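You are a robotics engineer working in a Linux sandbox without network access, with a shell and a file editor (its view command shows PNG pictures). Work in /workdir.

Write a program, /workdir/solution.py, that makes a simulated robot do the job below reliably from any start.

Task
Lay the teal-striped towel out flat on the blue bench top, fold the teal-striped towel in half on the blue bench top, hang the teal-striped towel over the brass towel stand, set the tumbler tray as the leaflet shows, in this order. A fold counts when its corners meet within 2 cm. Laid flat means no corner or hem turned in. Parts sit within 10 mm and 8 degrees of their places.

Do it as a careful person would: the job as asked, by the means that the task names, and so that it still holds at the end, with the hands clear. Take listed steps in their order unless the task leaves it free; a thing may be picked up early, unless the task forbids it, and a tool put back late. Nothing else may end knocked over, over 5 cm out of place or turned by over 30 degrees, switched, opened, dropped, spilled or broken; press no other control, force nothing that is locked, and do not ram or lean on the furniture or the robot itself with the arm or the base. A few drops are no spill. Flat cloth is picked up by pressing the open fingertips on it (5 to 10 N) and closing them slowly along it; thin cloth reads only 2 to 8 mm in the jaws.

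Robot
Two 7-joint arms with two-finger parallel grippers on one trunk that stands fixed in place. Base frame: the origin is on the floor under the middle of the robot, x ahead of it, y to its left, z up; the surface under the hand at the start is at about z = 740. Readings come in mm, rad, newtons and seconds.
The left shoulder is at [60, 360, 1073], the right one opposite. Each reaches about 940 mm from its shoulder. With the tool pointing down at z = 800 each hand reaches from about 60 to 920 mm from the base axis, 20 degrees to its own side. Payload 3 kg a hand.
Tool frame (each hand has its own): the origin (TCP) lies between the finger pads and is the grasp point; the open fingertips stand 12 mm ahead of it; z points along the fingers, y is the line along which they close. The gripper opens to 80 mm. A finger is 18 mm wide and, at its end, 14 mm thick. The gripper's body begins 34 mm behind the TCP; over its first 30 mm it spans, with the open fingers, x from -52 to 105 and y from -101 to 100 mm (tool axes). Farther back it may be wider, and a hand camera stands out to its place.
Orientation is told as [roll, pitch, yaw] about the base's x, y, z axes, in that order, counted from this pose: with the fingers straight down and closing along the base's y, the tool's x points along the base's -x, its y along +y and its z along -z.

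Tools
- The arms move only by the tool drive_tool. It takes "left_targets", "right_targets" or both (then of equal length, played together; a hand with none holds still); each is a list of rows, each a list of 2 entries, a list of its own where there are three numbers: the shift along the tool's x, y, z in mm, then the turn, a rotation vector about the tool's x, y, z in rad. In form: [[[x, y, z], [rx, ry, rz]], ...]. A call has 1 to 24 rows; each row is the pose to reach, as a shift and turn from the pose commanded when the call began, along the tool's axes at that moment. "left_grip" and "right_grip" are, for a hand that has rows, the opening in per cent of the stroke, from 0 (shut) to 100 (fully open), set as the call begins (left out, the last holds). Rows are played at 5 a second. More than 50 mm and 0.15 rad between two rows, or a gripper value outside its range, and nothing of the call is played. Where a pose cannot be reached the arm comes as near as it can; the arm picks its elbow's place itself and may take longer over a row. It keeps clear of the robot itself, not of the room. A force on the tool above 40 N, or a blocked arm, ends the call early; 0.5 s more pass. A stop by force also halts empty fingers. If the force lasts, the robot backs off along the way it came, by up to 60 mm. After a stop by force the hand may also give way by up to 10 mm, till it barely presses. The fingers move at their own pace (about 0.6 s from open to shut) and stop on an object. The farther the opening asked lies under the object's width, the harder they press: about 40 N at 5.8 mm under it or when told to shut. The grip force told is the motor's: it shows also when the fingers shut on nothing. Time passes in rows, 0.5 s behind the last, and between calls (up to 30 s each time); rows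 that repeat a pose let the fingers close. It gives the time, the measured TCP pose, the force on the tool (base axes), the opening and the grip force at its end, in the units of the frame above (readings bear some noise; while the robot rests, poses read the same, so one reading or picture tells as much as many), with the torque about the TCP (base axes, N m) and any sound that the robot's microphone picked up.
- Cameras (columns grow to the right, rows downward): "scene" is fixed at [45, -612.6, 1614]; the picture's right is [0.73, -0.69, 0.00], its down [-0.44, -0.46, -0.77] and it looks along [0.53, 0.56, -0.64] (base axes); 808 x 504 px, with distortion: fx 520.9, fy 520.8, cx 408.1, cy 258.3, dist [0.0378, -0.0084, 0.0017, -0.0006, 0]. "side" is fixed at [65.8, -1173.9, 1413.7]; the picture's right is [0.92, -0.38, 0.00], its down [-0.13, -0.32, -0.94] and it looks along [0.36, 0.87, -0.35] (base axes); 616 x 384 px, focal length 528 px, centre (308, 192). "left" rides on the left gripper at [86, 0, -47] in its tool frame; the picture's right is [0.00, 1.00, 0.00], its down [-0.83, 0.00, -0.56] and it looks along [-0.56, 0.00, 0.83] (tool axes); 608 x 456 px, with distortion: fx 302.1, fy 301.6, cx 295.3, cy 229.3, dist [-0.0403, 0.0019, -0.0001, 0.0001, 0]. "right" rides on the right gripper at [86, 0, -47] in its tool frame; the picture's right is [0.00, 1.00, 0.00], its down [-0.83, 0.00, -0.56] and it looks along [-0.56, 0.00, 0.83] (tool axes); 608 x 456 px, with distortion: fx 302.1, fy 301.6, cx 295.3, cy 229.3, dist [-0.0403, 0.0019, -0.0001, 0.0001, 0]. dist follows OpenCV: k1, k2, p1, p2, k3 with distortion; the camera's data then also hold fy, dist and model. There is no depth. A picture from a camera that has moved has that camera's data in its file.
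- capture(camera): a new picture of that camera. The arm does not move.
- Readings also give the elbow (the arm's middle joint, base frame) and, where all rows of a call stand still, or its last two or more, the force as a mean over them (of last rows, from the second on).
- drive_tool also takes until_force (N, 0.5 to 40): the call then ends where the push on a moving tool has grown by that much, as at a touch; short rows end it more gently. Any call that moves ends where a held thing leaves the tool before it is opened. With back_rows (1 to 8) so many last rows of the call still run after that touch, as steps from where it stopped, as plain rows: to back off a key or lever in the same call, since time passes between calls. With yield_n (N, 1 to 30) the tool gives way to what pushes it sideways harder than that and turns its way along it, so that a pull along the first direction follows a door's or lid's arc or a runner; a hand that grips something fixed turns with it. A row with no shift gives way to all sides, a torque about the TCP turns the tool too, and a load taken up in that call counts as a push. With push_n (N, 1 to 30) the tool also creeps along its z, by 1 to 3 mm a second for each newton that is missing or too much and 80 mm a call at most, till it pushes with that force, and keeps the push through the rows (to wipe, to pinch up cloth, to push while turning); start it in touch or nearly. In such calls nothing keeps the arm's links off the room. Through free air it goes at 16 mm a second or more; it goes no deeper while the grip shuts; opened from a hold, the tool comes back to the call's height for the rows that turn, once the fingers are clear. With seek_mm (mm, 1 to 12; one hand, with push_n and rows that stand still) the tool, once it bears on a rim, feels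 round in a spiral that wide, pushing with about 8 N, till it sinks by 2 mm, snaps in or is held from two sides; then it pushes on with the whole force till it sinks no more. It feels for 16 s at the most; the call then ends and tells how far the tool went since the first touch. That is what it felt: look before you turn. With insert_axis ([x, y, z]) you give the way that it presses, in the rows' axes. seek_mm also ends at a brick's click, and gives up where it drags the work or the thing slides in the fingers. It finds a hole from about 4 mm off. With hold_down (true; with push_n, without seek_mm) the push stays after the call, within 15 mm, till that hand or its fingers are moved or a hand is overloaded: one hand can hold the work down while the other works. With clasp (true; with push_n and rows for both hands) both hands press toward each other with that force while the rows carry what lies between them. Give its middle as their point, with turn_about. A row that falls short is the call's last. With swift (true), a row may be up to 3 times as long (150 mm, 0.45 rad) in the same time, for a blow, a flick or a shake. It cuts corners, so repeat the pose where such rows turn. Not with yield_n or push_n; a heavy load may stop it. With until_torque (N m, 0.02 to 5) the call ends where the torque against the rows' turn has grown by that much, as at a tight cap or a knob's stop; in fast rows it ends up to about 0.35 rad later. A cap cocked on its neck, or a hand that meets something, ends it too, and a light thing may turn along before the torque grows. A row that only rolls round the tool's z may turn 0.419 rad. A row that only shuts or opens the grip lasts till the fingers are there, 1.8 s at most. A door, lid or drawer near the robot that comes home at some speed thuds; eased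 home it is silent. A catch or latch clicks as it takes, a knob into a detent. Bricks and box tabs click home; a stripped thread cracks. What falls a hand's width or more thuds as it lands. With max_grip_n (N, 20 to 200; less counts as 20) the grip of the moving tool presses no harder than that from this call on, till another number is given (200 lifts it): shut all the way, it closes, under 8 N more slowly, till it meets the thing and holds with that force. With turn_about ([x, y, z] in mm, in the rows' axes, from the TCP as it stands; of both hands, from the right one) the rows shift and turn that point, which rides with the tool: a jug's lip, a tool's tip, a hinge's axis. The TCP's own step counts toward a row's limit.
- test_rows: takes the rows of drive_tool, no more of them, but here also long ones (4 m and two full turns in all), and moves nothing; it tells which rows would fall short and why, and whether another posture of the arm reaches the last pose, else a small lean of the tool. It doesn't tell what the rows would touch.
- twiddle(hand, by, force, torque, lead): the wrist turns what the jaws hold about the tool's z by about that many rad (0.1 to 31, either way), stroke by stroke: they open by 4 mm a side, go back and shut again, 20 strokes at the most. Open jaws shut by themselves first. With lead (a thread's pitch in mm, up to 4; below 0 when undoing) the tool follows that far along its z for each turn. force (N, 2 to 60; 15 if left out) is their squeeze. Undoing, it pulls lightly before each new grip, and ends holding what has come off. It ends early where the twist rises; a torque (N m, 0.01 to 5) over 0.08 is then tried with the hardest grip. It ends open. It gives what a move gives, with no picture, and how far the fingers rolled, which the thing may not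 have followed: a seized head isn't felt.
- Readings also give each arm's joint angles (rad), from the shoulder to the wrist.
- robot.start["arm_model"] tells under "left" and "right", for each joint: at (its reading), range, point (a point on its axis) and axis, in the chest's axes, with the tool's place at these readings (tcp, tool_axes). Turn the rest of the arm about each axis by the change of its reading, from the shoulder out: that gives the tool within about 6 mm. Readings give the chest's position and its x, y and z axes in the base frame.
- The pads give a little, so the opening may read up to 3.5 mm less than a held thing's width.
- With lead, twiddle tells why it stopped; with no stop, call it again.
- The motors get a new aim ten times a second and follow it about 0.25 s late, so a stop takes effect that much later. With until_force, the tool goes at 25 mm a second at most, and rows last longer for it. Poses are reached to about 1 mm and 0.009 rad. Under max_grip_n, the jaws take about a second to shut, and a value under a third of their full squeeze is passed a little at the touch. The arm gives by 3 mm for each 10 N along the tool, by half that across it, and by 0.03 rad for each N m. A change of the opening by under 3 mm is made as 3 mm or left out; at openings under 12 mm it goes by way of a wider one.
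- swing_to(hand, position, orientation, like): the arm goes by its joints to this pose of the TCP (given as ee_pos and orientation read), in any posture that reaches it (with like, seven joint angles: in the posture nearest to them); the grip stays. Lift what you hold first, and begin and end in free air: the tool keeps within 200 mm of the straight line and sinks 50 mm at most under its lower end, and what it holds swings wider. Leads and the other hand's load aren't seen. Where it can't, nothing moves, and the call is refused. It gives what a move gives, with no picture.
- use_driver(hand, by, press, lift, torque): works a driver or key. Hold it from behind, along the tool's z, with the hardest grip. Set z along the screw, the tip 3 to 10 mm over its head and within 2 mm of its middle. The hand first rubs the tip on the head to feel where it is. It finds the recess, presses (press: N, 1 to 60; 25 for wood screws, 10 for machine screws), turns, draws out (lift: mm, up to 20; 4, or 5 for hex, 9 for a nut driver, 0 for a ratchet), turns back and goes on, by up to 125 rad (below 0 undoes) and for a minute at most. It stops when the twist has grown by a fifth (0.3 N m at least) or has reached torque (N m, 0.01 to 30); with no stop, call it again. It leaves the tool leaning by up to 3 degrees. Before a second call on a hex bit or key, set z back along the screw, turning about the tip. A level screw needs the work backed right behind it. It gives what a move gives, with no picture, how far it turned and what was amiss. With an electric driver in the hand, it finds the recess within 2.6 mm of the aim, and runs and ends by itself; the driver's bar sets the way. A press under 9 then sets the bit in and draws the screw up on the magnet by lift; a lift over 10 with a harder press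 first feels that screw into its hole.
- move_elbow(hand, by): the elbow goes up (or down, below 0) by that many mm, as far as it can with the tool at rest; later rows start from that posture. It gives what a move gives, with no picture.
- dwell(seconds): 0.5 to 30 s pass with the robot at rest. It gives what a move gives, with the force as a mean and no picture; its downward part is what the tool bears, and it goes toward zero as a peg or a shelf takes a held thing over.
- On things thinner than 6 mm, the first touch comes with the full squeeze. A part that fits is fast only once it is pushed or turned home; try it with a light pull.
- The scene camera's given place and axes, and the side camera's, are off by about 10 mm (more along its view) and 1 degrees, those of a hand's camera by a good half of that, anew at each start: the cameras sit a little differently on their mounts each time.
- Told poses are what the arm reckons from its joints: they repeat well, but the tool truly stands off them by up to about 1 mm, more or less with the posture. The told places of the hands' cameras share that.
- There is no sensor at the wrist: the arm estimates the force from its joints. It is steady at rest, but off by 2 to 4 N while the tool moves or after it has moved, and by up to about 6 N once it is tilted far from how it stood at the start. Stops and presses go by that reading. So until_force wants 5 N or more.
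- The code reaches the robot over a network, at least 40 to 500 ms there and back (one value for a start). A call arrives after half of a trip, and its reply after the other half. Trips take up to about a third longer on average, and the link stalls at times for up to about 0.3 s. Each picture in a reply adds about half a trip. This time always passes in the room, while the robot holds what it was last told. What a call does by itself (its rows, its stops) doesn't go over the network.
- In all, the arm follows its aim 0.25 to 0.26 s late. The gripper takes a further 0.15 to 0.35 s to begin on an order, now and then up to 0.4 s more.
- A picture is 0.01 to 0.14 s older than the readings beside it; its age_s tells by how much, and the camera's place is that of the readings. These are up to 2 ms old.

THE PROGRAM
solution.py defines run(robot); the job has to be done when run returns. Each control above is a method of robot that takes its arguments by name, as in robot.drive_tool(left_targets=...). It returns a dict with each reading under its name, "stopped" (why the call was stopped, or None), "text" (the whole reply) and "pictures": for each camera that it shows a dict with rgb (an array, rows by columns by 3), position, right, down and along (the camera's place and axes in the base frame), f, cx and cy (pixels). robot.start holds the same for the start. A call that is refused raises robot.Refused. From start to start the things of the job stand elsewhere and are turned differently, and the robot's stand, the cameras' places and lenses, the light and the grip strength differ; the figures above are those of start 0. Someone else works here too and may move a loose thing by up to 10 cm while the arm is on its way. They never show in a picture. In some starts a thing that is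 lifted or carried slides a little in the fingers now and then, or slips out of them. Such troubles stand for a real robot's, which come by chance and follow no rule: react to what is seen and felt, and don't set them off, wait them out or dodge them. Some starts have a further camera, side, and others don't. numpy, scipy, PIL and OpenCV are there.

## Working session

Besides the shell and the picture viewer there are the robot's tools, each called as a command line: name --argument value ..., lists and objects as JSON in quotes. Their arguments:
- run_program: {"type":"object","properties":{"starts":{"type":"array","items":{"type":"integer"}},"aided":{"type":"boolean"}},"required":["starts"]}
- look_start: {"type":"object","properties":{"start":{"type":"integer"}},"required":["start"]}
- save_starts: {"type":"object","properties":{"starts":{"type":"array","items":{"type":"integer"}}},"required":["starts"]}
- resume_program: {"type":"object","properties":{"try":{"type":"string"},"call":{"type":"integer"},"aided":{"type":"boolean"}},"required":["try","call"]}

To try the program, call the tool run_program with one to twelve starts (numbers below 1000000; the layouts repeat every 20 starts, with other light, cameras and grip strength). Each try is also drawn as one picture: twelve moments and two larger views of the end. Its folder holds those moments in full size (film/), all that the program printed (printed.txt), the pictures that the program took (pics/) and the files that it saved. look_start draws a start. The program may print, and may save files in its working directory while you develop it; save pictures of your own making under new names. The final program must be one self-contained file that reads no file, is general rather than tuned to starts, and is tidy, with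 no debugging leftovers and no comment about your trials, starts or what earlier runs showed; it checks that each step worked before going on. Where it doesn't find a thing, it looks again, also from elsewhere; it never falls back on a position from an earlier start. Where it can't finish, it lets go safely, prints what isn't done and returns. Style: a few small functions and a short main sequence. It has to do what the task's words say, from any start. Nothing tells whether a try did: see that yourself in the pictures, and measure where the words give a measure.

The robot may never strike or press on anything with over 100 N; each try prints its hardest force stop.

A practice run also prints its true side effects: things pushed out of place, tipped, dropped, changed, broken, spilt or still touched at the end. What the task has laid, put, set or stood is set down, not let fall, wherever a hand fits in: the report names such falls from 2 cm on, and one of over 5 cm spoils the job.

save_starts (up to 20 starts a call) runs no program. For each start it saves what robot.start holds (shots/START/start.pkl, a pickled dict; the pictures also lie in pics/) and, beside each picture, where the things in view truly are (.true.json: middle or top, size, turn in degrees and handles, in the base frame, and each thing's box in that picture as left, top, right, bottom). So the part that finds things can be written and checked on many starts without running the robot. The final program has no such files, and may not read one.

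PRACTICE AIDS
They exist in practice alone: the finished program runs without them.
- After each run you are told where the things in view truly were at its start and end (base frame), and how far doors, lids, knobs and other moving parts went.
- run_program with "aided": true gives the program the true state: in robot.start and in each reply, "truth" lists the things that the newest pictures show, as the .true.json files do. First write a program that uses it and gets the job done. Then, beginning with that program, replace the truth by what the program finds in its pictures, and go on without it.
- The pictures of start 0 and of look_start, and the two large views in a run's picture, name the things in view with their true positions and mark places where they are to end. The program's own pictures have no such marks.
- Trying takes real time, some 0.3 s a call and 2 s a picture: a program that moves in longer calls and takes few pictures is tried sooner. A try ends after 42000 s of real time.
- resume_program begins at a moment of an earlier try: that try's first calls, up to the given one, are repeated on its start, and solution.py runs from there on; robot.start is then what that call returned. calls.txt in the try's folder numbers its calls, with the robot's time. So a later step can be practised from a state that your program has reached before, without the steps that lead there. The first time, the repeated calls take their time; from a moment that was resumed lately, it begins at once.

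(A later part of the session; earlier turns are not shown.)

```bash
cd /workdir && cat src/p3.py && sed -n 1,230p src/p4.py
```

```text
# ------------------------------------------------------------------ the survey

def stand_shape():
    feet = [ring(26, BENCH + 5) + [x, 0, 0] for x in (-RAIL_LENGTH / 2, RAIL_LENGTH / 2)]
    return np.concatenate([stand_points(24) + offset for offset in 9 * np.r_[np.eye(3), -np.eye(3)]] + feet)


def leaflet_shape(half_width):
    across, up = lattice(np.linspace(-half_width, half_width, 30), np.linspace(0, LEAFLET_HEIGHT, 18)).T
    return np.column_stack([up * LEAFLET_SLOPE, across, BENCH + up])


def rack_shape(slots):
    return np.concatenate([outline(40, 36, BENCH + 40), mat_arcs(slots, MAT_RADIUS)])


Thing = namedtuple("Thing", "model yaws shape")
THINGS = {"stand": Thing(stand_model(), range(-15, 16, 3), stand_shape()),
          "tray": Thing(tray_model(), range(0, 180, 10), outline(100, 53, BENCH + 9, 20)),
          "rack": Thing(rack_model(SLOTS), range(-90, 90, 10), rack_shape(SLOTS)),
          "green": Thing(glass_model("green"), (0,), glass_points()),
          "brown": Thing(glass_model("brown"), (0,), glass_points())}

SURVEY = [{"left": [viewpoint([520, 150], 560)], "right": [viewpoint([570, -300], 560)]},
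          {"left": [viewpoint([600, 330], 520, 35, 25)], "right": [viewpoint([600, -380], 500, -35, 25)]},
          {"left": [viewpoint([620, 40], 480, -60, 32)], "right": [viewpoint([620, -200], 480, 60, 32)]}]


def bench_spots(cell):
    """Spots of the bench that are not behind the leaflet."""
    spots = lattice(np.arange(cell.front, cell.front + 520, 4), np.arange(-720, 620, 4))
    leaflet = cell.places["leaflet"]
    depth, across = ((spots - leaflet[:2]) @ unit(leaflet[2] + turn) for turn in (0, 90))
    return spots[(depth < 0) | (abs(across) > 220)]


def survey(cell):
    """Look over the bench, calibrate the hand cameras on it and find every thing but the towel."""
    shots = []
    aside = 40 * min(cell.setbacks, 1) * unit(100 * cell.setbacks)
    for paths in [None] + SURVEY:
        if paths:
            cell.move({hand: shifted(paths[hand], *aside) for hand in HANDS}, 80, hold=1)
        shots += [(hand, cell.picture(hand), cell.pose(hand)) for hand in HANDS]
    cell.mounts, points = calibrate([shot[:2] for shot in shots])
    cell.tints = {hand: bench_tint([View(picture) for _, picture, _ in shots[i::2]])
                  for i, hand in enumerate(HANDS)}
    views = [View(picture, cell.mounts[hand]).classify(cell.tints[hand], pose, 80)
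             for hand, picture, pose in shots]
    cell.front = find_front(views[2:4])
    leaflet, half_width = find_leaflet(points, cell.front)
    cell.shapes["leaflet"] = leaflet_shape(half_width)
    cell.note("leaflet", leaflet)
    for name, thing in THINGS.items():
        match = search(views, thing.model, bench_spots(cell), thing.yaws)[0]
        if match.score < 0.3:
            raise Setback("the %s was not found" % name)
        cell.note(name, match.place)
    cell.towel = free_middle(cell)
    return True


def free_middle(cell):
    """The middle of the free part of the bench, beside the stand."""
    return np.array([max(cell.front + 130, 380), cell.places["stand"][1] - 310, 0])


def recheck(cell, view):
    """Follow up loose things that a view shows to have been moved."""
    for name in ("tray", "rack", "green", "brown"):
        thing, place = THINGS[name], cell.places[name]
        if score([view], thing.model.cues, place) < 0.3:
            match = search([view], thing.model, around(place, 120, 4), thing.yaws)[0]
            if match.score > 0.55:
                cell.note(name, match.place)


def overview(cell, xy, distance=470):
    """The left camera's view of a spot from above, with the right arm and the fingers out of its way."""
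    cell.park("right")
    ways = [[viewpoint(xy, distance - less, yaw, tilt, 10)]
            for less in (0, 60) for yaw in (0, -30) for tilt in np.roll((15, 22, 8), cell.setbacks)]
    cell.go("left", ways, 0, "look at the towel")
    cell.relax("left")
    view = cell.look("left")
    recheck(cell, view)
    return view


def peek(cell, hand, xy):
    """A hand camera's close view of a spot, from that hand's side."""
    ways = [[viewpoint(xy, distance, -SIDE[hand] * yaw, 24)] for distance in (300, 380) for yaw in (75, 45, 105, 15)]
    cell.go(hand, ways, 0, "look at the towel")
    return cell.look(hand)


# ------------------------------------------------------------ handling cloth

# A place of the towel to pinch: how it looks, the hand's yaw against the place's, the fingers'
# opening before the pinch and how far the hand moves along the place's x while they shut.
Grasp = namedtuple("Grasp", "model place turn opening drag", defaults=(36, 0))
# One hand's way as it trails the towel toward its own side: y, height and the hand's pitch.
TRAIL = [(-130, 570, -45), (130, 320, -15), (160, 100, 0)]


def both(place, along, z, gap, left=(0, 0), right=(0, 0)):
    """Poses of both hands, `gap` apart across a place's x, cameras outward, with (roll, pitch)."""
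    spots = put([[along, gap / 2, z], [along, -gap / 2, z]], place)
    return np.array([[*spots[0], *left, place[2] - 90], [*spots[1], *right, place[2] + 90]])


def split(waypoints, names=HANDS):
    return dict(zip(names, np.swapaxes(waypoints, 0, 1)))


def hands(cell, names=HANDS):
    return np.array([cell.pose(hand) for hand in names])


def held(cell):
    """The place midway between the hands, and the gap between them."""
    left, right = hands(cell)[:, :2]
    return np.array([*(left + right) / 2, wrap(bearing(left - right) - 90)]), np.linalg.norm(left - right)


def path_room(cell, waypoints, opening=20):
    paths = split(between(waypoints, 30))
    return min(cell.clearance(hand, paths[hand], opening, ["tray"]) for hand in HANDS)


def carry(cell, waypoints, step=30, **options):
    """Move both hands, which must still hold the towel afterwards."""
    touched = cell.move(split(waypoints), step=step, **options)
    if min(map(cell.width, HANDS)) < 1:
        raise Setback("the towel slipped out of the fingers")
    return touched


def approach(hand, place, turn=0, pitch=0):
    """The hand's way down to cloth that lies at a place, ending just over it."""
    height = CLOTH + 9 * abs(np.sin(np.radians(pitch)))
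    tips = hand_pose(place, height, wrap(place[2] + turn, MID_YAW[hand]), pitch)
    return np.array([backed_off(tips, distance) for distance in (112, 50, 17)])


def press(cell, hand, shifts, opening, **options):
    """Keep the fingertips pressed straight down while they move by these shifts."""
    pose = cell.pose(hand)
    cell.move({hand: [shifted(pose, *shift) for shift in shifts]}, opening,
              push_n=7, insert_axis=(-axes_of(pose)[2]).tolist(), **options)


def relocate(view, grasp, span):
    place, fit = locate([view], grasp.model, grasp.place, span, 24)
    if fit < 0.5:
        raise Setback("the towel is not where it was seen")
    return grasp._replace(place=place)


def pinch(cell, hand, grasp, pitches=(0, 10, 20, 30)):
    """Pinch the cloth, after a close look at it."""
    for _ in range(4):
        ways = [approach(hand, grasp.place, grasp.turn + twist, pitch) for twist in (0, 20, -20) for pitch in pitches]
        way = cell.go(hand, ways, grasp.opening, "pinch the towel", ["tray"], 12)
        expected, grasp = grasp.place, relocate(cell.look(hand), grasp, 30)
        dx, dy, turn = grasp.place - expected
        if np.hypot(dx, dy) < 12 and abs(turn) < 15:
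            cell.move({hand: way[1:2] + [dx, dy, 0, 0, 0, turn]})
            cell.move({hand: way[2:] + [dx, dy, 0, 0, 0, turn]}, step=5, until_force=10)
            press(cell, hand, [(0, 0)], grasp.opening, hold=2)
            press(cell, hand, [grasp.drag * unit(grasp.place[2])], 0, step=6, hold=3, max_grip_n=200)
            if cell.width(hand) > 1.5:
                return cell.pinching.add(hand)
            cell.move({hand: [backed_off(cell.pose(hand), 40)]}, grasp.opening)
    raise Setback("the fingers did not catch the towel")


def slide(cell, hand, strokes, opening, z=CLOTH, turns=(0, -25, 25, -65, 65, -105, 105)):
    """Press the fingertips on something flat and draw them along the first stroke that has room."""
    def way(stroke, turn, pitch):
        downs = [shifted(approach(hand, [*spot, MID_YAW[hand]], turn, pitch), dz=z - CLOTH) for spot in stroke]
        return np.array([*downs[0], *(down[-1] for down in downs[1:]), downs[-1][0]])

    ways = [way(stroke, turn, pitch) for stroke in strokes for turn in turns for pitch in (0, 15, 30)]
    way = cell.go(hand, ways, opening, "slide it", ["tray", "mat"], 10)
    cell.move({hand: way[1:3]})
    press(cell, hand, [(0, 0)], opening, hold=4)
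    press(cell, hand, (way[3:-1] - way[2])[:, :2], opening, step=12)
    cell.move({hand: way[-1:]})


def release(cell, outward, names=HANDS):
    """Let go of corners so that they fall outward, and rise."""
    away = shifted(hands(cell, names), *(22 * outward))
    cell.move(split([away], names), 44, step=5)
    cell.pinching -= set(names)
    cell.move(split([shifted(away, dz=35)], names))


def trail(cell, hand):
    """Let the towel hang from one hand and lay it across the bench, its lowest corner first."""
    side, cell.towel = SIDE[hand], free_middle(cell)
    cell.park(OTHER[hand])
    way = [hand_pose(cell.towel[:2] + [0, side * y], BENCH + z, -90 * side, pitch) for y, z, pitch in TRAIL]
    if cell.pose(hand)[2] < BENCH + 90:
        cell.move({hand: [backed_off(cell.pose(hand), 90)]})
    cell.move({hand: cell.route(hand, way) or way[:1]}, step=30, hold=4)
    cell.move({hand: way[1:]}, step=20)


def put_down(cell, names):
    """Lower the cloth in these hands to the bench and let go of it."""
    poses = hands(cell, names)
    poses[:, 2] = CLOTH + 28
    cell.move(split([poses], names), step=5, until_force=8)
    release(cell, -unit(0), names)


def lay_down(cell):
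    """After a setback: lay what the hands still hold of the towel on the free part of the bench."""
    names = [hand for hand in HANDS if hand in cell.pinching and cell.width(hand) > 1]
    if not names:
        return
    heights = hands(cell, names)[:, 2] - BENCH
    if heights.max() > 120 and len(names) == 1:
        trail(cell, names[0])
    elif heights.max() > 120:
        cell.towel, gap = free_middle(cell), min(held(cell)[1], 300)
        cell.move(split([shifted(hands(cell), dz=max(400 - heights.min(), 0)),
                         both(cell.towel, 120, BENCH + 400, gap), both(cell.towel, -30, BENCH + 100, gap)]), step=25)
    put_down(cell, names)


# ------------------------------------------------------------ laying it flat

# The towel's own frame has x across it and y along it. Its corners by their signs:
CORNERS = NEAR_LEFT, NEAR_RIGHT, FAR_LEFT, FAR_RIGHT = (-1, 1), (-1, -1), (1, 1), (1, -1)
HALF_TOWEL = np.array([TOWEL_WIDTH, TOWEL_LENGTH]) / 2
BLUNT = 12                                 # a corner that lacks more of its tip is turned in
# The hands' way as they lay the towel down toward the robot: x in its frame, z and their lean back.
LAY = [(185, 1030, 20), (145, 1002, 20), (20, 885, 10), (-75, 800, 0), (-103, 772, 0)]
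# The opened fingers' shifts after that, which brush the edge flat: in x, inward and in z.
SWEEP = [(-25, 4, -8), (-52, 7, -10), (-28, 7, 35)]


def side_of(corner):
    return -corner[0] * corner[1]


def find_corner(view, make_model, corner, middle, span=240):
    """The best match for one corner of a towel that lies round a spot, if possible with its hem aside."""
    guess = np.array([*(middle[:2] + [0, 100 * corner[1]]), -90 * corner[1] - 12])
    for turn in (32, 80):
        match = locate([view], make_model(side_of(corner)), guess, span, turn)
        if match.score > 0.6:
            break
    return match


def slack(spots):
    """For each corner, by how much and which way it lies too near the others for a flat towel."""
    flat = np.array(CORNERS) * (HALF_TOWEL - INSET)
    spans = spots[:, None] - spots
    lengths = np.linalg.norm(spans, axis=2)
    short = np.maximum(np.linalg.norm(flat[:, None] - flat, axis=2) - lengths, 0)
    pulls = spans * (short / np.maximum(lengths, 1))[..., None]
    return pulls[range(4), short.argmax(1)]


def bluntness(view, place, side):
    """How much is missing from the tip of a corner that ought to be square."""
    ticks = np.arange(-18, 60, 1.5)
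    points = put(patch(side, ticks, ticks), place)
    mask = (shown([view], "cloth", points) > 0.5).reshape(len(ticks), -1)
    parts = cv2.connectedComponents(cv2.morphologyEx(mask.astype(np.uint8), cv2.MORPH_CLOSE, None))[1].ravel()
    cloth = points[parts == np.bincount(parts, mask.ravel()).argmax(), :2]
    u, v = (cloth @ -unit(place[2] + turn + np.arange(-20, 21, 4)) for turn in (0, 90 * side))
    return (u.max(0) + v.max(0) - (u + v).max(0)).min()


def bench_room(cell, places, without=()):
    """How far the flat towel, at each place, keeps from the things on the bench and from its edge."""
    points = cell.obstacles(without)
    offsets = points[None, points[:, 2] < BENCH + 45, :2] - places[:, None, :2]
    local = np.stack([(offsets * unit(places[:, 2] + turn).T[:, None]).sum(-1) for turn in (0, 90)], -1)
    to_edge = put(outline(*HALF_TOWEL, 0, 2), places)[..., 0].min(1) - cell.front
    return np.minimum(box_distance(local, -HALF_TOWEL, HALF_TOWEL).min(1), to_edge)


def lay_path(cell, place, gap=434):
    """The left hand leans away from the rail, the right one from its own shoulder, as far as needed."""
    left, right = both(place, LAY[-1][0], 0, gap)[:, :2]
    left_pitch = np.interp(cell.places["stand"][1] - left[1], [75, 92, 112, 132], [45, 35, 20, 0])
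    right_pitch = np.interp(np.linalg.norm(right - SHOULDER["right"][:2]), [250, 320], [30, 0])
    return [both(place, along, z, gap, (lean, left_pitch), (-lean, right_pitch)) for along, z, lean in LAY]


def sweep_path(poses):
    return [np.array([shifted(poses[0], dx, -inward, dz), shifted(poses[1], dx, inward, dz)]) for dx, inward, dz in SWEEP]


def plan_flat(cell, lift):
    """The place to lay the towel, between the stand and the other things. After a lift by its
    diagonal, the end next to the stand must leave room for a hand."""
    def path(place):
        poses = lay_path(cell, place)
        return poses + (sweep_path(poses[-1]) if lift == "edge" else [shifted(poses[-1], -22, 0, dz) for dz in (0, 35)])
    beside = cell.places["stand"][1] - TOWEL_LENGTH / 2
    places = lattice(cell.front + np.arange(170, 275, 10), beside - np.arange(50, 150, 5), [0])
    cramp = np.linalg.norm(places[:, :2] - [130, 220] - SHOULDER["right"][:2], axis=1)
    merit = (0.5 * np.minimum(bench_room(cell, places), 25) + np.minimum(bench_room(cell, places, ["tray"]), 15)
             + 0.2 * np.minimum(cramp, 290) - 0.05 * places[:, 0] - 0.05 * abs(places[:, 1] - beside + 90)
             - (lift == "diagonal") * 5 * np.maximum(places[:, 1] - beside + 85, 0))
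    return choose(places[np.argsort(-merit)], lambda place: path_room(cell, path(place)),
                  lambda place: cell.reaches(split(path(place))), "lay the towel out", enough=8)


def bare_right_corner(cell, spot):
    """The grasp at the towel's right corner, which is drawn out if pleats lie on it."""
    for tries_left in (2, 1, 0):
        view = peek(cell, "right", spot)
        place, fit = find_corner(view, tip_model, NEAR_RIGHT, spot[:2] + [0, 140], 160)
        if fit < 0.5:
            raise Setback("the towel's second corner does not show")
```

```bash
cd /workdir && sed -n 230,410p src/p4.py && cat src/p5.py
```

```text
            raise Setback("the towel's second corner does not show")
        tip = put(patch(-1, [18], [1]), place)[0, :2]
        spot = np.maximum(tip + 45 * unit(place[2] + 90), [cell.front + 12, -np.inf])
        if not tries_left or score([view], [stripe_cue(-1, (20, 28, 36, 44))], place) > 0.25:
            return Grasp(tip_model(-1), place, 0)
        slide(cell, "right", [(tip, spot)], 0, turns=place[2] - MID_YAW["right"] + np.array([-90, -65, 90, 0]))


def take_near_edge(cell, view, middle):
    """Pinch the left corner and draw it aside, out of the right hand's way; pinch the right corner."""
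    left, right = (find_corner(view, tip_model, corner, middle) for corner in (NEAR_LEFT, NEAR_RIGHT))
    if left.score < 0.5:
        raise Setback("no corner of the towel shows")
    pinch(cell, "left", Grasp(tip_model(1), left.place, 0))
    y = cell.places["stand"][1] - 145
    apart = right.score > 0.6 and np.linalg.norm((right.place - left.place)[:2]) > 60
    other = right.place if apart else np.array([cell.front + 100, y - 300])
    x = max(left.place[0], 340, other[0] + np.sqrt(max(250 ** 2 - (y - other[1]) ** 2, 0)))
    cell.move({"left": [backed_off(cell.pose("left"), 40), hand_pose([x, y], BENCH + 90, -90)]}, step=25)
    pinch(cell, "right", bare_right_corner(cell, other))


def spread(cell, place):
    """Lift the towel by the two ends in the hands, stretch it and lay it down at a place."""
    clear = np.array([backed_off(pose, 60) for pose in hands(cell)])
    start = np.clip(clear, [380, -np.inf, BENCH + 280] + 3 * [-np.inf], [680, cell.places["stand"][1] - 150] + 4 * [np.inf])
    carry(cell, [clear, start, both(place, 100, BENCH + 380, np.clip(held(cell)[1], 250, 390))])
    taut = carry(cell, [both(place, 100, BENCH + 380, 442)], step=5, until_force=10)
    if held(cell)[1] < 400:
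        raise Setback("the hands hold too short a piece of the towel")
    path = lay_path(cell, place, held(cell)[1] - 10 * taut - 4)
    carry(cell, path[:1], hold=2)
    carry(cell, path[1:], step=20)


def sweep_off(cell):
    """Let go of an edge that was pinched from its far side, and would stay turned in."""
    poses = hands(cell)
    *brush, up = sweep_path(poses)
    cell.move(split([poses]), max(map(cell.width, HANDS)) + 12, hold=2)
    cell.pinching.clear()
    cell.move(split(brush), step=6)
    cell.move(split([up]), 44)


def end_grasp(place, turn=0):
    return Grasp(end_model(), place, turn, 44)


def take_any_end(cell, view):
    """Pinch whatever sticks out of the heap; tells with which hand."""
    for place, fit in search([view], end_model(), bench_spots(cell)[::3], range(0, 360, 20), 4):
        hand = "left" if place[1] > 60 else "right"
        if fit > 0.5:
            with suppress(Setback):
                cell.park(OTHER[hand])
                pinch(cell, hand, end_grasp(place, wrap(place[2], MID_YAW[hand], 180) - place[2]))
                return hand
    raise Setback("no end of the towel could be taken")


def take_lowest_corner(cell, hand):
    """Trail the towel from the other hand, and pinch the corner that hung lowest."""
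    trail(cell, OTHER[hand])
    guess = np.array([*(cell.towel[:2] + [0, 110 * SIDE[hand]]), -90 * SIDE[hand]])
    place, fit = locate([peek(cell, hand, guess)], end_model(), guess, 150, 60)
    if fit < 0.5:
        raise Setback("the towel's end does not show")
    pinch(cell, hand, end_grasp(place))


def take_diagonal(cell, view):
    """Get two opposite corners of any heap into the hands. Spread by them, the towel bares a long edge."""
    hand = take_any_end(cell, view)
    take_lowest_corner(cell, OTHER[hand])
    put_down(cell, [hand])
    take_lowest_corner(cell, hand)


def stripe_shown(view, place, side):
    """How many pixels show of the broad stripe that begins near a corner."""
    parts = cv2.connectedComponents((view.maps["teal"] > 0.5).astype(np.uint8))[1]
    columns, rows = np.clip(view.pixels(put(patch(side, range(56, 84, 3)), place)), 0, np.flip(parts.shape) - 1).astype(int).T
    return max((np.sum(parts == part) for part in set(parts[rows, columns]) - {0}), default=0)


def find_long_edge(cell, view):
    """The left and right grasp at a long edge with an open corner, if there is one. The more of
    a corner's broad stripe shows, the less lies on top of it."""
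    edges = []
    for side, ahead in itertools.product((1, -1), (-90, 90)):
        for place, fit in search([view], corner_model(side, 2.2), bench_spots(cell), ahead + np.arange(-54, 55, 6), 2):
            guess = put([[TOWEL_LENGTH - 2 * INSET - 10, 0, place[2] + 180]], place)[0]
            corner, end = (locate([view], model, guess, 120, 48) for model in (corner_model(-side, 2.2), end_model()))
            cloth = shown([view], "cloth", rod([*place[:2], CLOTH], [*end.place[:2], CLOTH], 30)).mean()
            DEBUG(cell, "edge", side, place, "%.2f %.2f %.2f %.2f" % (fit, corner.score, end.score, cloth), stripe_shown(view, place, side), stripe_shown(view, corner.place, -side))
            if min(fit, end.score, cloth) > 0.55:
                square = corner.score > 0.7
                second = Grasp(tip_model(-side), corner.place, 0) if square else end_grasp(end.place)
                stripes = stripe_shown(view, place, side) + square * stripe_shown(view, corner.place, -side)
                edges.append((stripes, [Grasp(tip_model(side), place, 0), second][::-np.sign(ahead)]))
    return max(edges, key=lambda edge: edge[0])[1] if edges else None


def untuck(cell, spots, index, size):
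    """Stroke the towel inward beside a corner that is turned under, so that it rolls out, and back."""
    inward = unit(cell.towel[2] + bearing(-np.array(CORNERS[index])))
    tip = spots[index ^ 1] + spots[index ^ 2] - spots[index ^ 3] - INSET * np.sqrt(2) * inward
    starts = [tip + (1.5 * size + extra) * inward for extra in (38, 60, 90)]
    slide(cell, HANDS[index % 2], [(start, start + (1.5 * size + 15) * inward, start) for start in starts], 0)


def smooth(cell, hand, spot, pull):
    """Draw a corner outward until the ridge behind it is gone."""
    shift = pull * (1 + 6 / np.linalg.norm(pull))
    shift[0] = max(shift[0], cell.front + 15 - spot[0])
    slide(cell, hand, [(spot - inside * unit(bearing(pull)), spot - inside * unit(bearing(pull)) + shift)
                       for inside in (0, 15, 30)], 0)


def slide_clear(cell, place):
    """Draw the flat towel off what it lies on, as far as the stand allows; tells whether it did."""
    shifts = lattice(range(-20, 21, 5), range(0, 81, 5), [0])
    room = bench_room(cell, place + shifts)
    free = bench_room(cell, place + shifts, set(cell.bodies) - {"stand"}) > 6
    best = np.argmax(np.minimum(room, 6) - 0.05 * np.linalg.norm(shifts, axis=1) + 100 * free)
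    needed = bench_room(cell, place[None])[0] < min(-4, room[best] - 12)
    if needed:
        spots = put([[0, along, 0] for along in (215, 190, 160)], place)[:, :2]
        slide(cell, "left", [(spot, spot + shifts[best, :2]) for spot in spots], 70)
    return needed


def touch_up(cell, view, places, fits):
    """Tells whether an outspread towel lies quite flat and free; if not, mends its worst flaw."""
    spots = places[:, :2]
    cell.towel = np.array([*spots.mean(0), bearing(np.array(CORNERS)[:, 1] @ spots) - 90])
    pulls = slack(spots)
    short = np.linalg.norm(pulls, axis=1)
    blunt = np.array([bluntness(view, place, side_of(corner)) for place, corner in zip(places, CORNERS)])
    DEBUG(cell, 'blunt', blunt)
    overhang = cell.front + INSET - 2 - spots[:2, 0]
    if overhang.max() > 0:
        worst = overhang.argmax()
        return smooth(cell, HANDS[worst], spots[worst + 2], np.array([overhang[worst] + 12, 0]))
    worst = blunt.argmax()
    if blunt[worst] > BLUNT:
        return untuck(cell, spots, worst, max(blunt[worst], short[worst]))
    if short.max() < 10:
        return not slide_clear(cell, cell.towel)
    worst = np.argmax(short - 10 * fits - [0, 0, 5, 5])
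    return smooth(cell, HANDS[worst % 2], spots[worst], pulls[worst])


def flat_step(cell):
    """Tells whether the towel lies flat; if not, does the next thing toward that."""
    view = overview(cell, cell.towel)
    places, fits = map(np.array, zip(*(find_corner(view, corner_model, corner, cell.towel) for corner in CORNERS)))
    short = np.linalg.norm(slack(places[:, :2]), axis=1).max()
    DEBUG(cell, 'flat', np.round(fits, 2).tolist(), np.linalg.norm(slack(places[:, :2]), axis=1), places[:, :2].ravel())
    if fits.min() > 0.45 and short < (90 if cell.touch_ups < 6 else 10):
        cell.touch_ups += 1
        return touch_up(cell, view, places, fits)
    edge = cell.lifts[-2:] != ["edge", "edge"] and find_long_edge(cell, view)
    lift = "edge" if edge else "diagonal" if cell.lifts or cell.setbacks > 1 else "first"
    place, cell.touch_ups = plan_flat(cell, lift), 0
    if lift == "first":
        take_near_edge(cell, view, cell.towel)
    cell.lifts.append(lift)
    if lift == "diagonal":
        take_diagonal(cell, view)
    for hand, grasp in zip(HANDS, edge or ()):
        pinch(cell, hand, grasp)
    cell.towel = place
    spread(cell, place)
    return sweep_off(cell) if edge else release(cell, -unit(0))


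# ---------------------------------------------------------------- folding it

HEM_GAP = TOWEL_WIDTH - 2 * INSET
# The hands' way (x from the lower hem, z) as they lay the towel away from the robot and fold it back.
FOLD = [(-45, 1235), (5, 1205), (60, 1168), (275, 980), (215, 930), (115, 860)]
FOLD_END = [(56, 800), (32, 774)]
GIVE_WAY = np.array([0, 0, 45, -30, 0, 0])  # the left hand leans out of the right arm's way


def find_hem(cell):
    """The grasps at the two corners of the flat towel's right hem."""
    guess = put([[0, -160, 0]], cell.towel)[0]
    view = overview(cell, guess, 420)
    near, far = (find_corner(view, corner_model, corner, guess, 200) for corner in (NEAR_RIGHT, FAR_RIGHT))
    if min(near.score, far.score) < 0.45 or abs(np.linalg.norm(near.place[:2] - far.place[:2]) - HEM_GAP) > 30:
        raise Setback("the towel's hem was not found")
    yaw = bearing(far.place - near.place)
    cell.towel = np.array([*(near.place + far.place)[:2] / 2 + (HALF_TOWEL[1] - INSET) * unit(yaw + 90), yaw])
    return Grasp(corner_model(-1), near.place, -90), Grasp(corner_model(1), far.place, 90)


def hem_shift(cell, near, far):
    """The least slide of the towel that gives both hands room at its hem; None if it needs none."""
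    def room(shift):
        left, right = approach("left", near.place + shift, near.turn), approach("right", far.place + shift, far.turn, 10)
        return min(cell.clearance("left", [*left, left[-1] + GIVE_WAY], near.opening, ["tray"]),
                   cell.clearance("right", right, far.opening, ["tray"]))
    back = np.linspace(0, np.clip(near.place[0] - cell.front - 15, 0, 120), 9)
    shifts = lattice(-back, range(0, 221, 20), [0])
    rooms = np.array([room(shift) for shift in shifts])
    best = np.argmax(np.minimum(rooms, 25) - 0.02 * np.linalg.norm(shifts, axis=1))
    return shifts[best, :2] if rooms[0] < min(12, rooms[best] - 5) else None


def turn_path(cell, place):
    """Lift the towel by its hem and turn it until the hem faces the robot."""
    start, end = held(cell)[0], np.array([*put([[FOLD[0][0], 0, 0]], place)[0, :2], place[2]])
    leans = hands(cell)[:, 3:5]
    waypoints = []
    for moved, turned, z in ((0.1, 0, 860), (0.6, 0.25, 1040), (1, 0.6, 1200), (1, 1, FOLD[0][1])):
        middle = start + (end - start) * [moved, moved, turned]
        middle[0] = max(middle[0], 400)
        waypoints.append(both(middle, 0, z, HEM_GAP - 12, *leans * (1 - turned)))
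    return waypoints + fold_path(place)[:1]


def fold_path(place, steps=FOLD):
    return [both(place, along, z, HEM_GAP - 5) for along, z in steps]


def plan_fold(cell):
    """The place for the middle of the lower hem, with room to pinch the crease later."""
    def path(place):
        return fold_path(place, FOLD + [(10, BENCH + 30), (220, BENCH + 20)])
    places = lattice(max(cell.front + 30, 280) + np.arange(0, 81, 20),
                     cell.places["stand"][1] - np.array([295, 275, 315, 335]), [0])
    return choose(places, lambda place: path_room(cell, path(place), 66),
                  lambda place: cell.reaches(split(turn_path(cell, place) + path(place))), "fold the towel")


def hem_corners(views, hem, span):
    """The grasps at the left and right corner of a hem that faces the robot, each from its own view."""
    guesses = put([[INSET, HEM_GAP / 2, hem[2]], [INSET, -HEM_GAP / 2, hem[2]]], hem)
    return [relocate(view, Grasp(corner_model(side), guess, 90 * side), span)
            for view, side, guess in zip(views, (-1, 1), guesses)]


def spots_of(grasps):
    return np.array([grasp.place[:2] for grasp in grasps])


def hem_place(grasps):
    left, right = spots_of(grasps)
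    yaw = bearing(left - right) - 90
    return np.array([*((left + right) / 2 - INSET * unit(yaw)), yaw])


def lay_lower_half(cell):
    """Lay the lower half of the held towel down, anew if its hem is not straight; gives its corners."""
    for _ in range(3):
        hem = plan_fold(cell)
        carry(cell, turn_path(cell, hem), hold=4)
        carry(cell, fold_path(hem), step=20)
        views = [cell.look(hand) for hand in HANDS]
        with suppress(Setback):
            lower = hem_corners(views, hem, 60)
            blunt = [bluntness(view, grasp.place, side) for view, grasp, side in zip(views, lower, (-1, 1))]
            gap = np.linalg.norm(np.subtract(*spots_of(lower)))
            DEBUG(cell, "lower", hem, hem_place(lower), np.array(blunt), gap.round())
            if max(blunt) < BLUNT and abs(gap - HEM_GAP) < 15:
                return lower
    raise Setback("a corner of the hem stays turned in")


def fold_over(cell):
    """Fold the held hem onto the other; take it up again as long as the corners do not meet."""
    for _ in range(3):
        lower = lay_lower_half(cell)
        cell.towel = hem = hem_place(lower)
        path = fold_path(hem, FOLD_END)
        carry(cell, path, step=15)
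        release(cell, -unit(hem[2]))
        DEBUG(cell, "released", cell.picture("left") is None, cell.picture("right") is None)
        view = overview(cell, put([[100, 0, 0]], hem)[0], 380)
        upper = hem_corners([view, view], hem, 40)
        DEBUG(cell, "fold error", (spots_of(upper) - spots_of(lower)).ravel(), hem)
        if np.linalg.norm(spots_of(upper) - spots_of(lower), axis=1).max() < 16:
            return True
        for hand, grasp in zip(HANDS, upper):
            pinch(cell, hand, grasp)
    raise Setback("the corners of the fold do not meet")


def fold_step(cell):
    """Tells whether the flat towel has been folded hem to hem; does the next thing toward that."""
    near, far = find_hem(cell)
    shift = hem_shift(cell, near, far)
    if shift is not None:
        spot = put([[0, -110, 0]], cell.towel)[0, :2]
        slide(cell, "left", [(spot, spot + shift)], 70)
        cell.towel = cell.towel + [*shift, 0]
        return False
    pinch(cell, "left", near, (0, 10))
    cell.move({"left": [cell.pose("left") + GIVE_WAY]})
    pinch(cell, "right", far, (10, 0, 20))
    return fold_over(cell)


# ---------------------------------------------------------------- hanging it

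# The cloth's way over the rail: how far on its near side (-y), z, and the share of the left hand's lean.
DRAPE = [(140, 1180, 0), (-25, 1180, 0), (-16, 1018, 0.15), (20, 1006, 0.4), (48, 976, 0.75), (54, 938, 1)]
RIGHT_ROLL = 75


def drape_path(cell, gap, lean):
    """Poses in which the cloth leaves both hands' fingertips along one line. At a far stand
    the hands lean away from the robot, for reach."""
    stand = cell.places["stand"]
    far = ramp(stand[0], 560, 710)
    place = stand - [*(15 * far * unit(stand[2])), 90]
    waypoints = []
    for along, z, share in DRAPE:
        poses = both(place, along, z, gap, (-lean * share, far * (20 - 10 * share)), (RIGHT_ROLL, 0))
        poses[1, 5] -= 20 * far
        waypoints.append(np.array([backed_off(pose, 20) for pose in poses]))
    return waypoints


def hang_path(cell, lean):
    """Lift the towel by its crease, turn it along the rail, drape it and draw back."""
    start, gap = held(cell)
    drape = drape_path(cell, gap - 4, lean)
    lift = both(start, -30, 950, gap - 2)
    end = np.array([*drape[0][:, :2].mean(0), -90])
    turn = [both(start + (end - start) * [1, moved, turned], -20, z, gap - 4, *drape[0][:, 3:5] * turned)
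            for moved, turned, z in ((0.2, 0.3, 1100), (0.5, 0.65, 1170))]
    return [lift] + turn + drape + [np.array([backed_off(pose, 70) for pose in drape[-1]])]


def hangs(cell):
    """Whether the towel covers the rail and none of it lies on the bench beside the stand."""
    stand = cell.places["stand"]
    view = overview(cell, stand, 560)
    on, off = lattice(range(-100, 101, 20), [0], [RAIL + 10]), lattice(range(-120, 121, 20), (-130, -90, 90), [CLOTH])
    DEBUG(cell, "hangs %.2f" % score([view], [("cloth", on, off)], stand))
    return score([view], [("cloth", on, off)], stand) > 0.7


def hang_step(cell):
    """Take the folded towel by its crease, drape it over the rail and tell whether it hangs there."""
    view = overview(cell, put([[100, 0, 0]], cell.towel)[0], 380 + 40 * min(cell.setbacks, 2))
    cell.towel = hem = hem_place(hem_corners([view, view], cell.towel, 120))
    for hand, side in zip(HANDS, (1, -1)):
        place = put([[TOWEL_LENGTH / 2 - CREASE_INSET, side * HEM_GAP / 2, hem[2] + 180]], hem)[0]
        pinch(cell, hand, relocate(view, Grasp(crease_model(side), place, 90 * side, 66, 26), 40))
    paths = [hang_path(cell, lean) for lean in (32, 42, 24)]
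    path = choose(paths, lambda path: np.inf, lambda path: cell.reaches(split(path)), "hang the towel")
    carry(cell, path[:4], hold=3)
    carry(cell, path[4:5], step=20, hold=4)
    carry(cell, path[5:-1], step=20)
    cell.move(split(path[-2:-1]), 40, hold=4)
    cell.pinching.clear()
    cell.move(split(path[-1:]), step=15)
    return hangs(cell)
```

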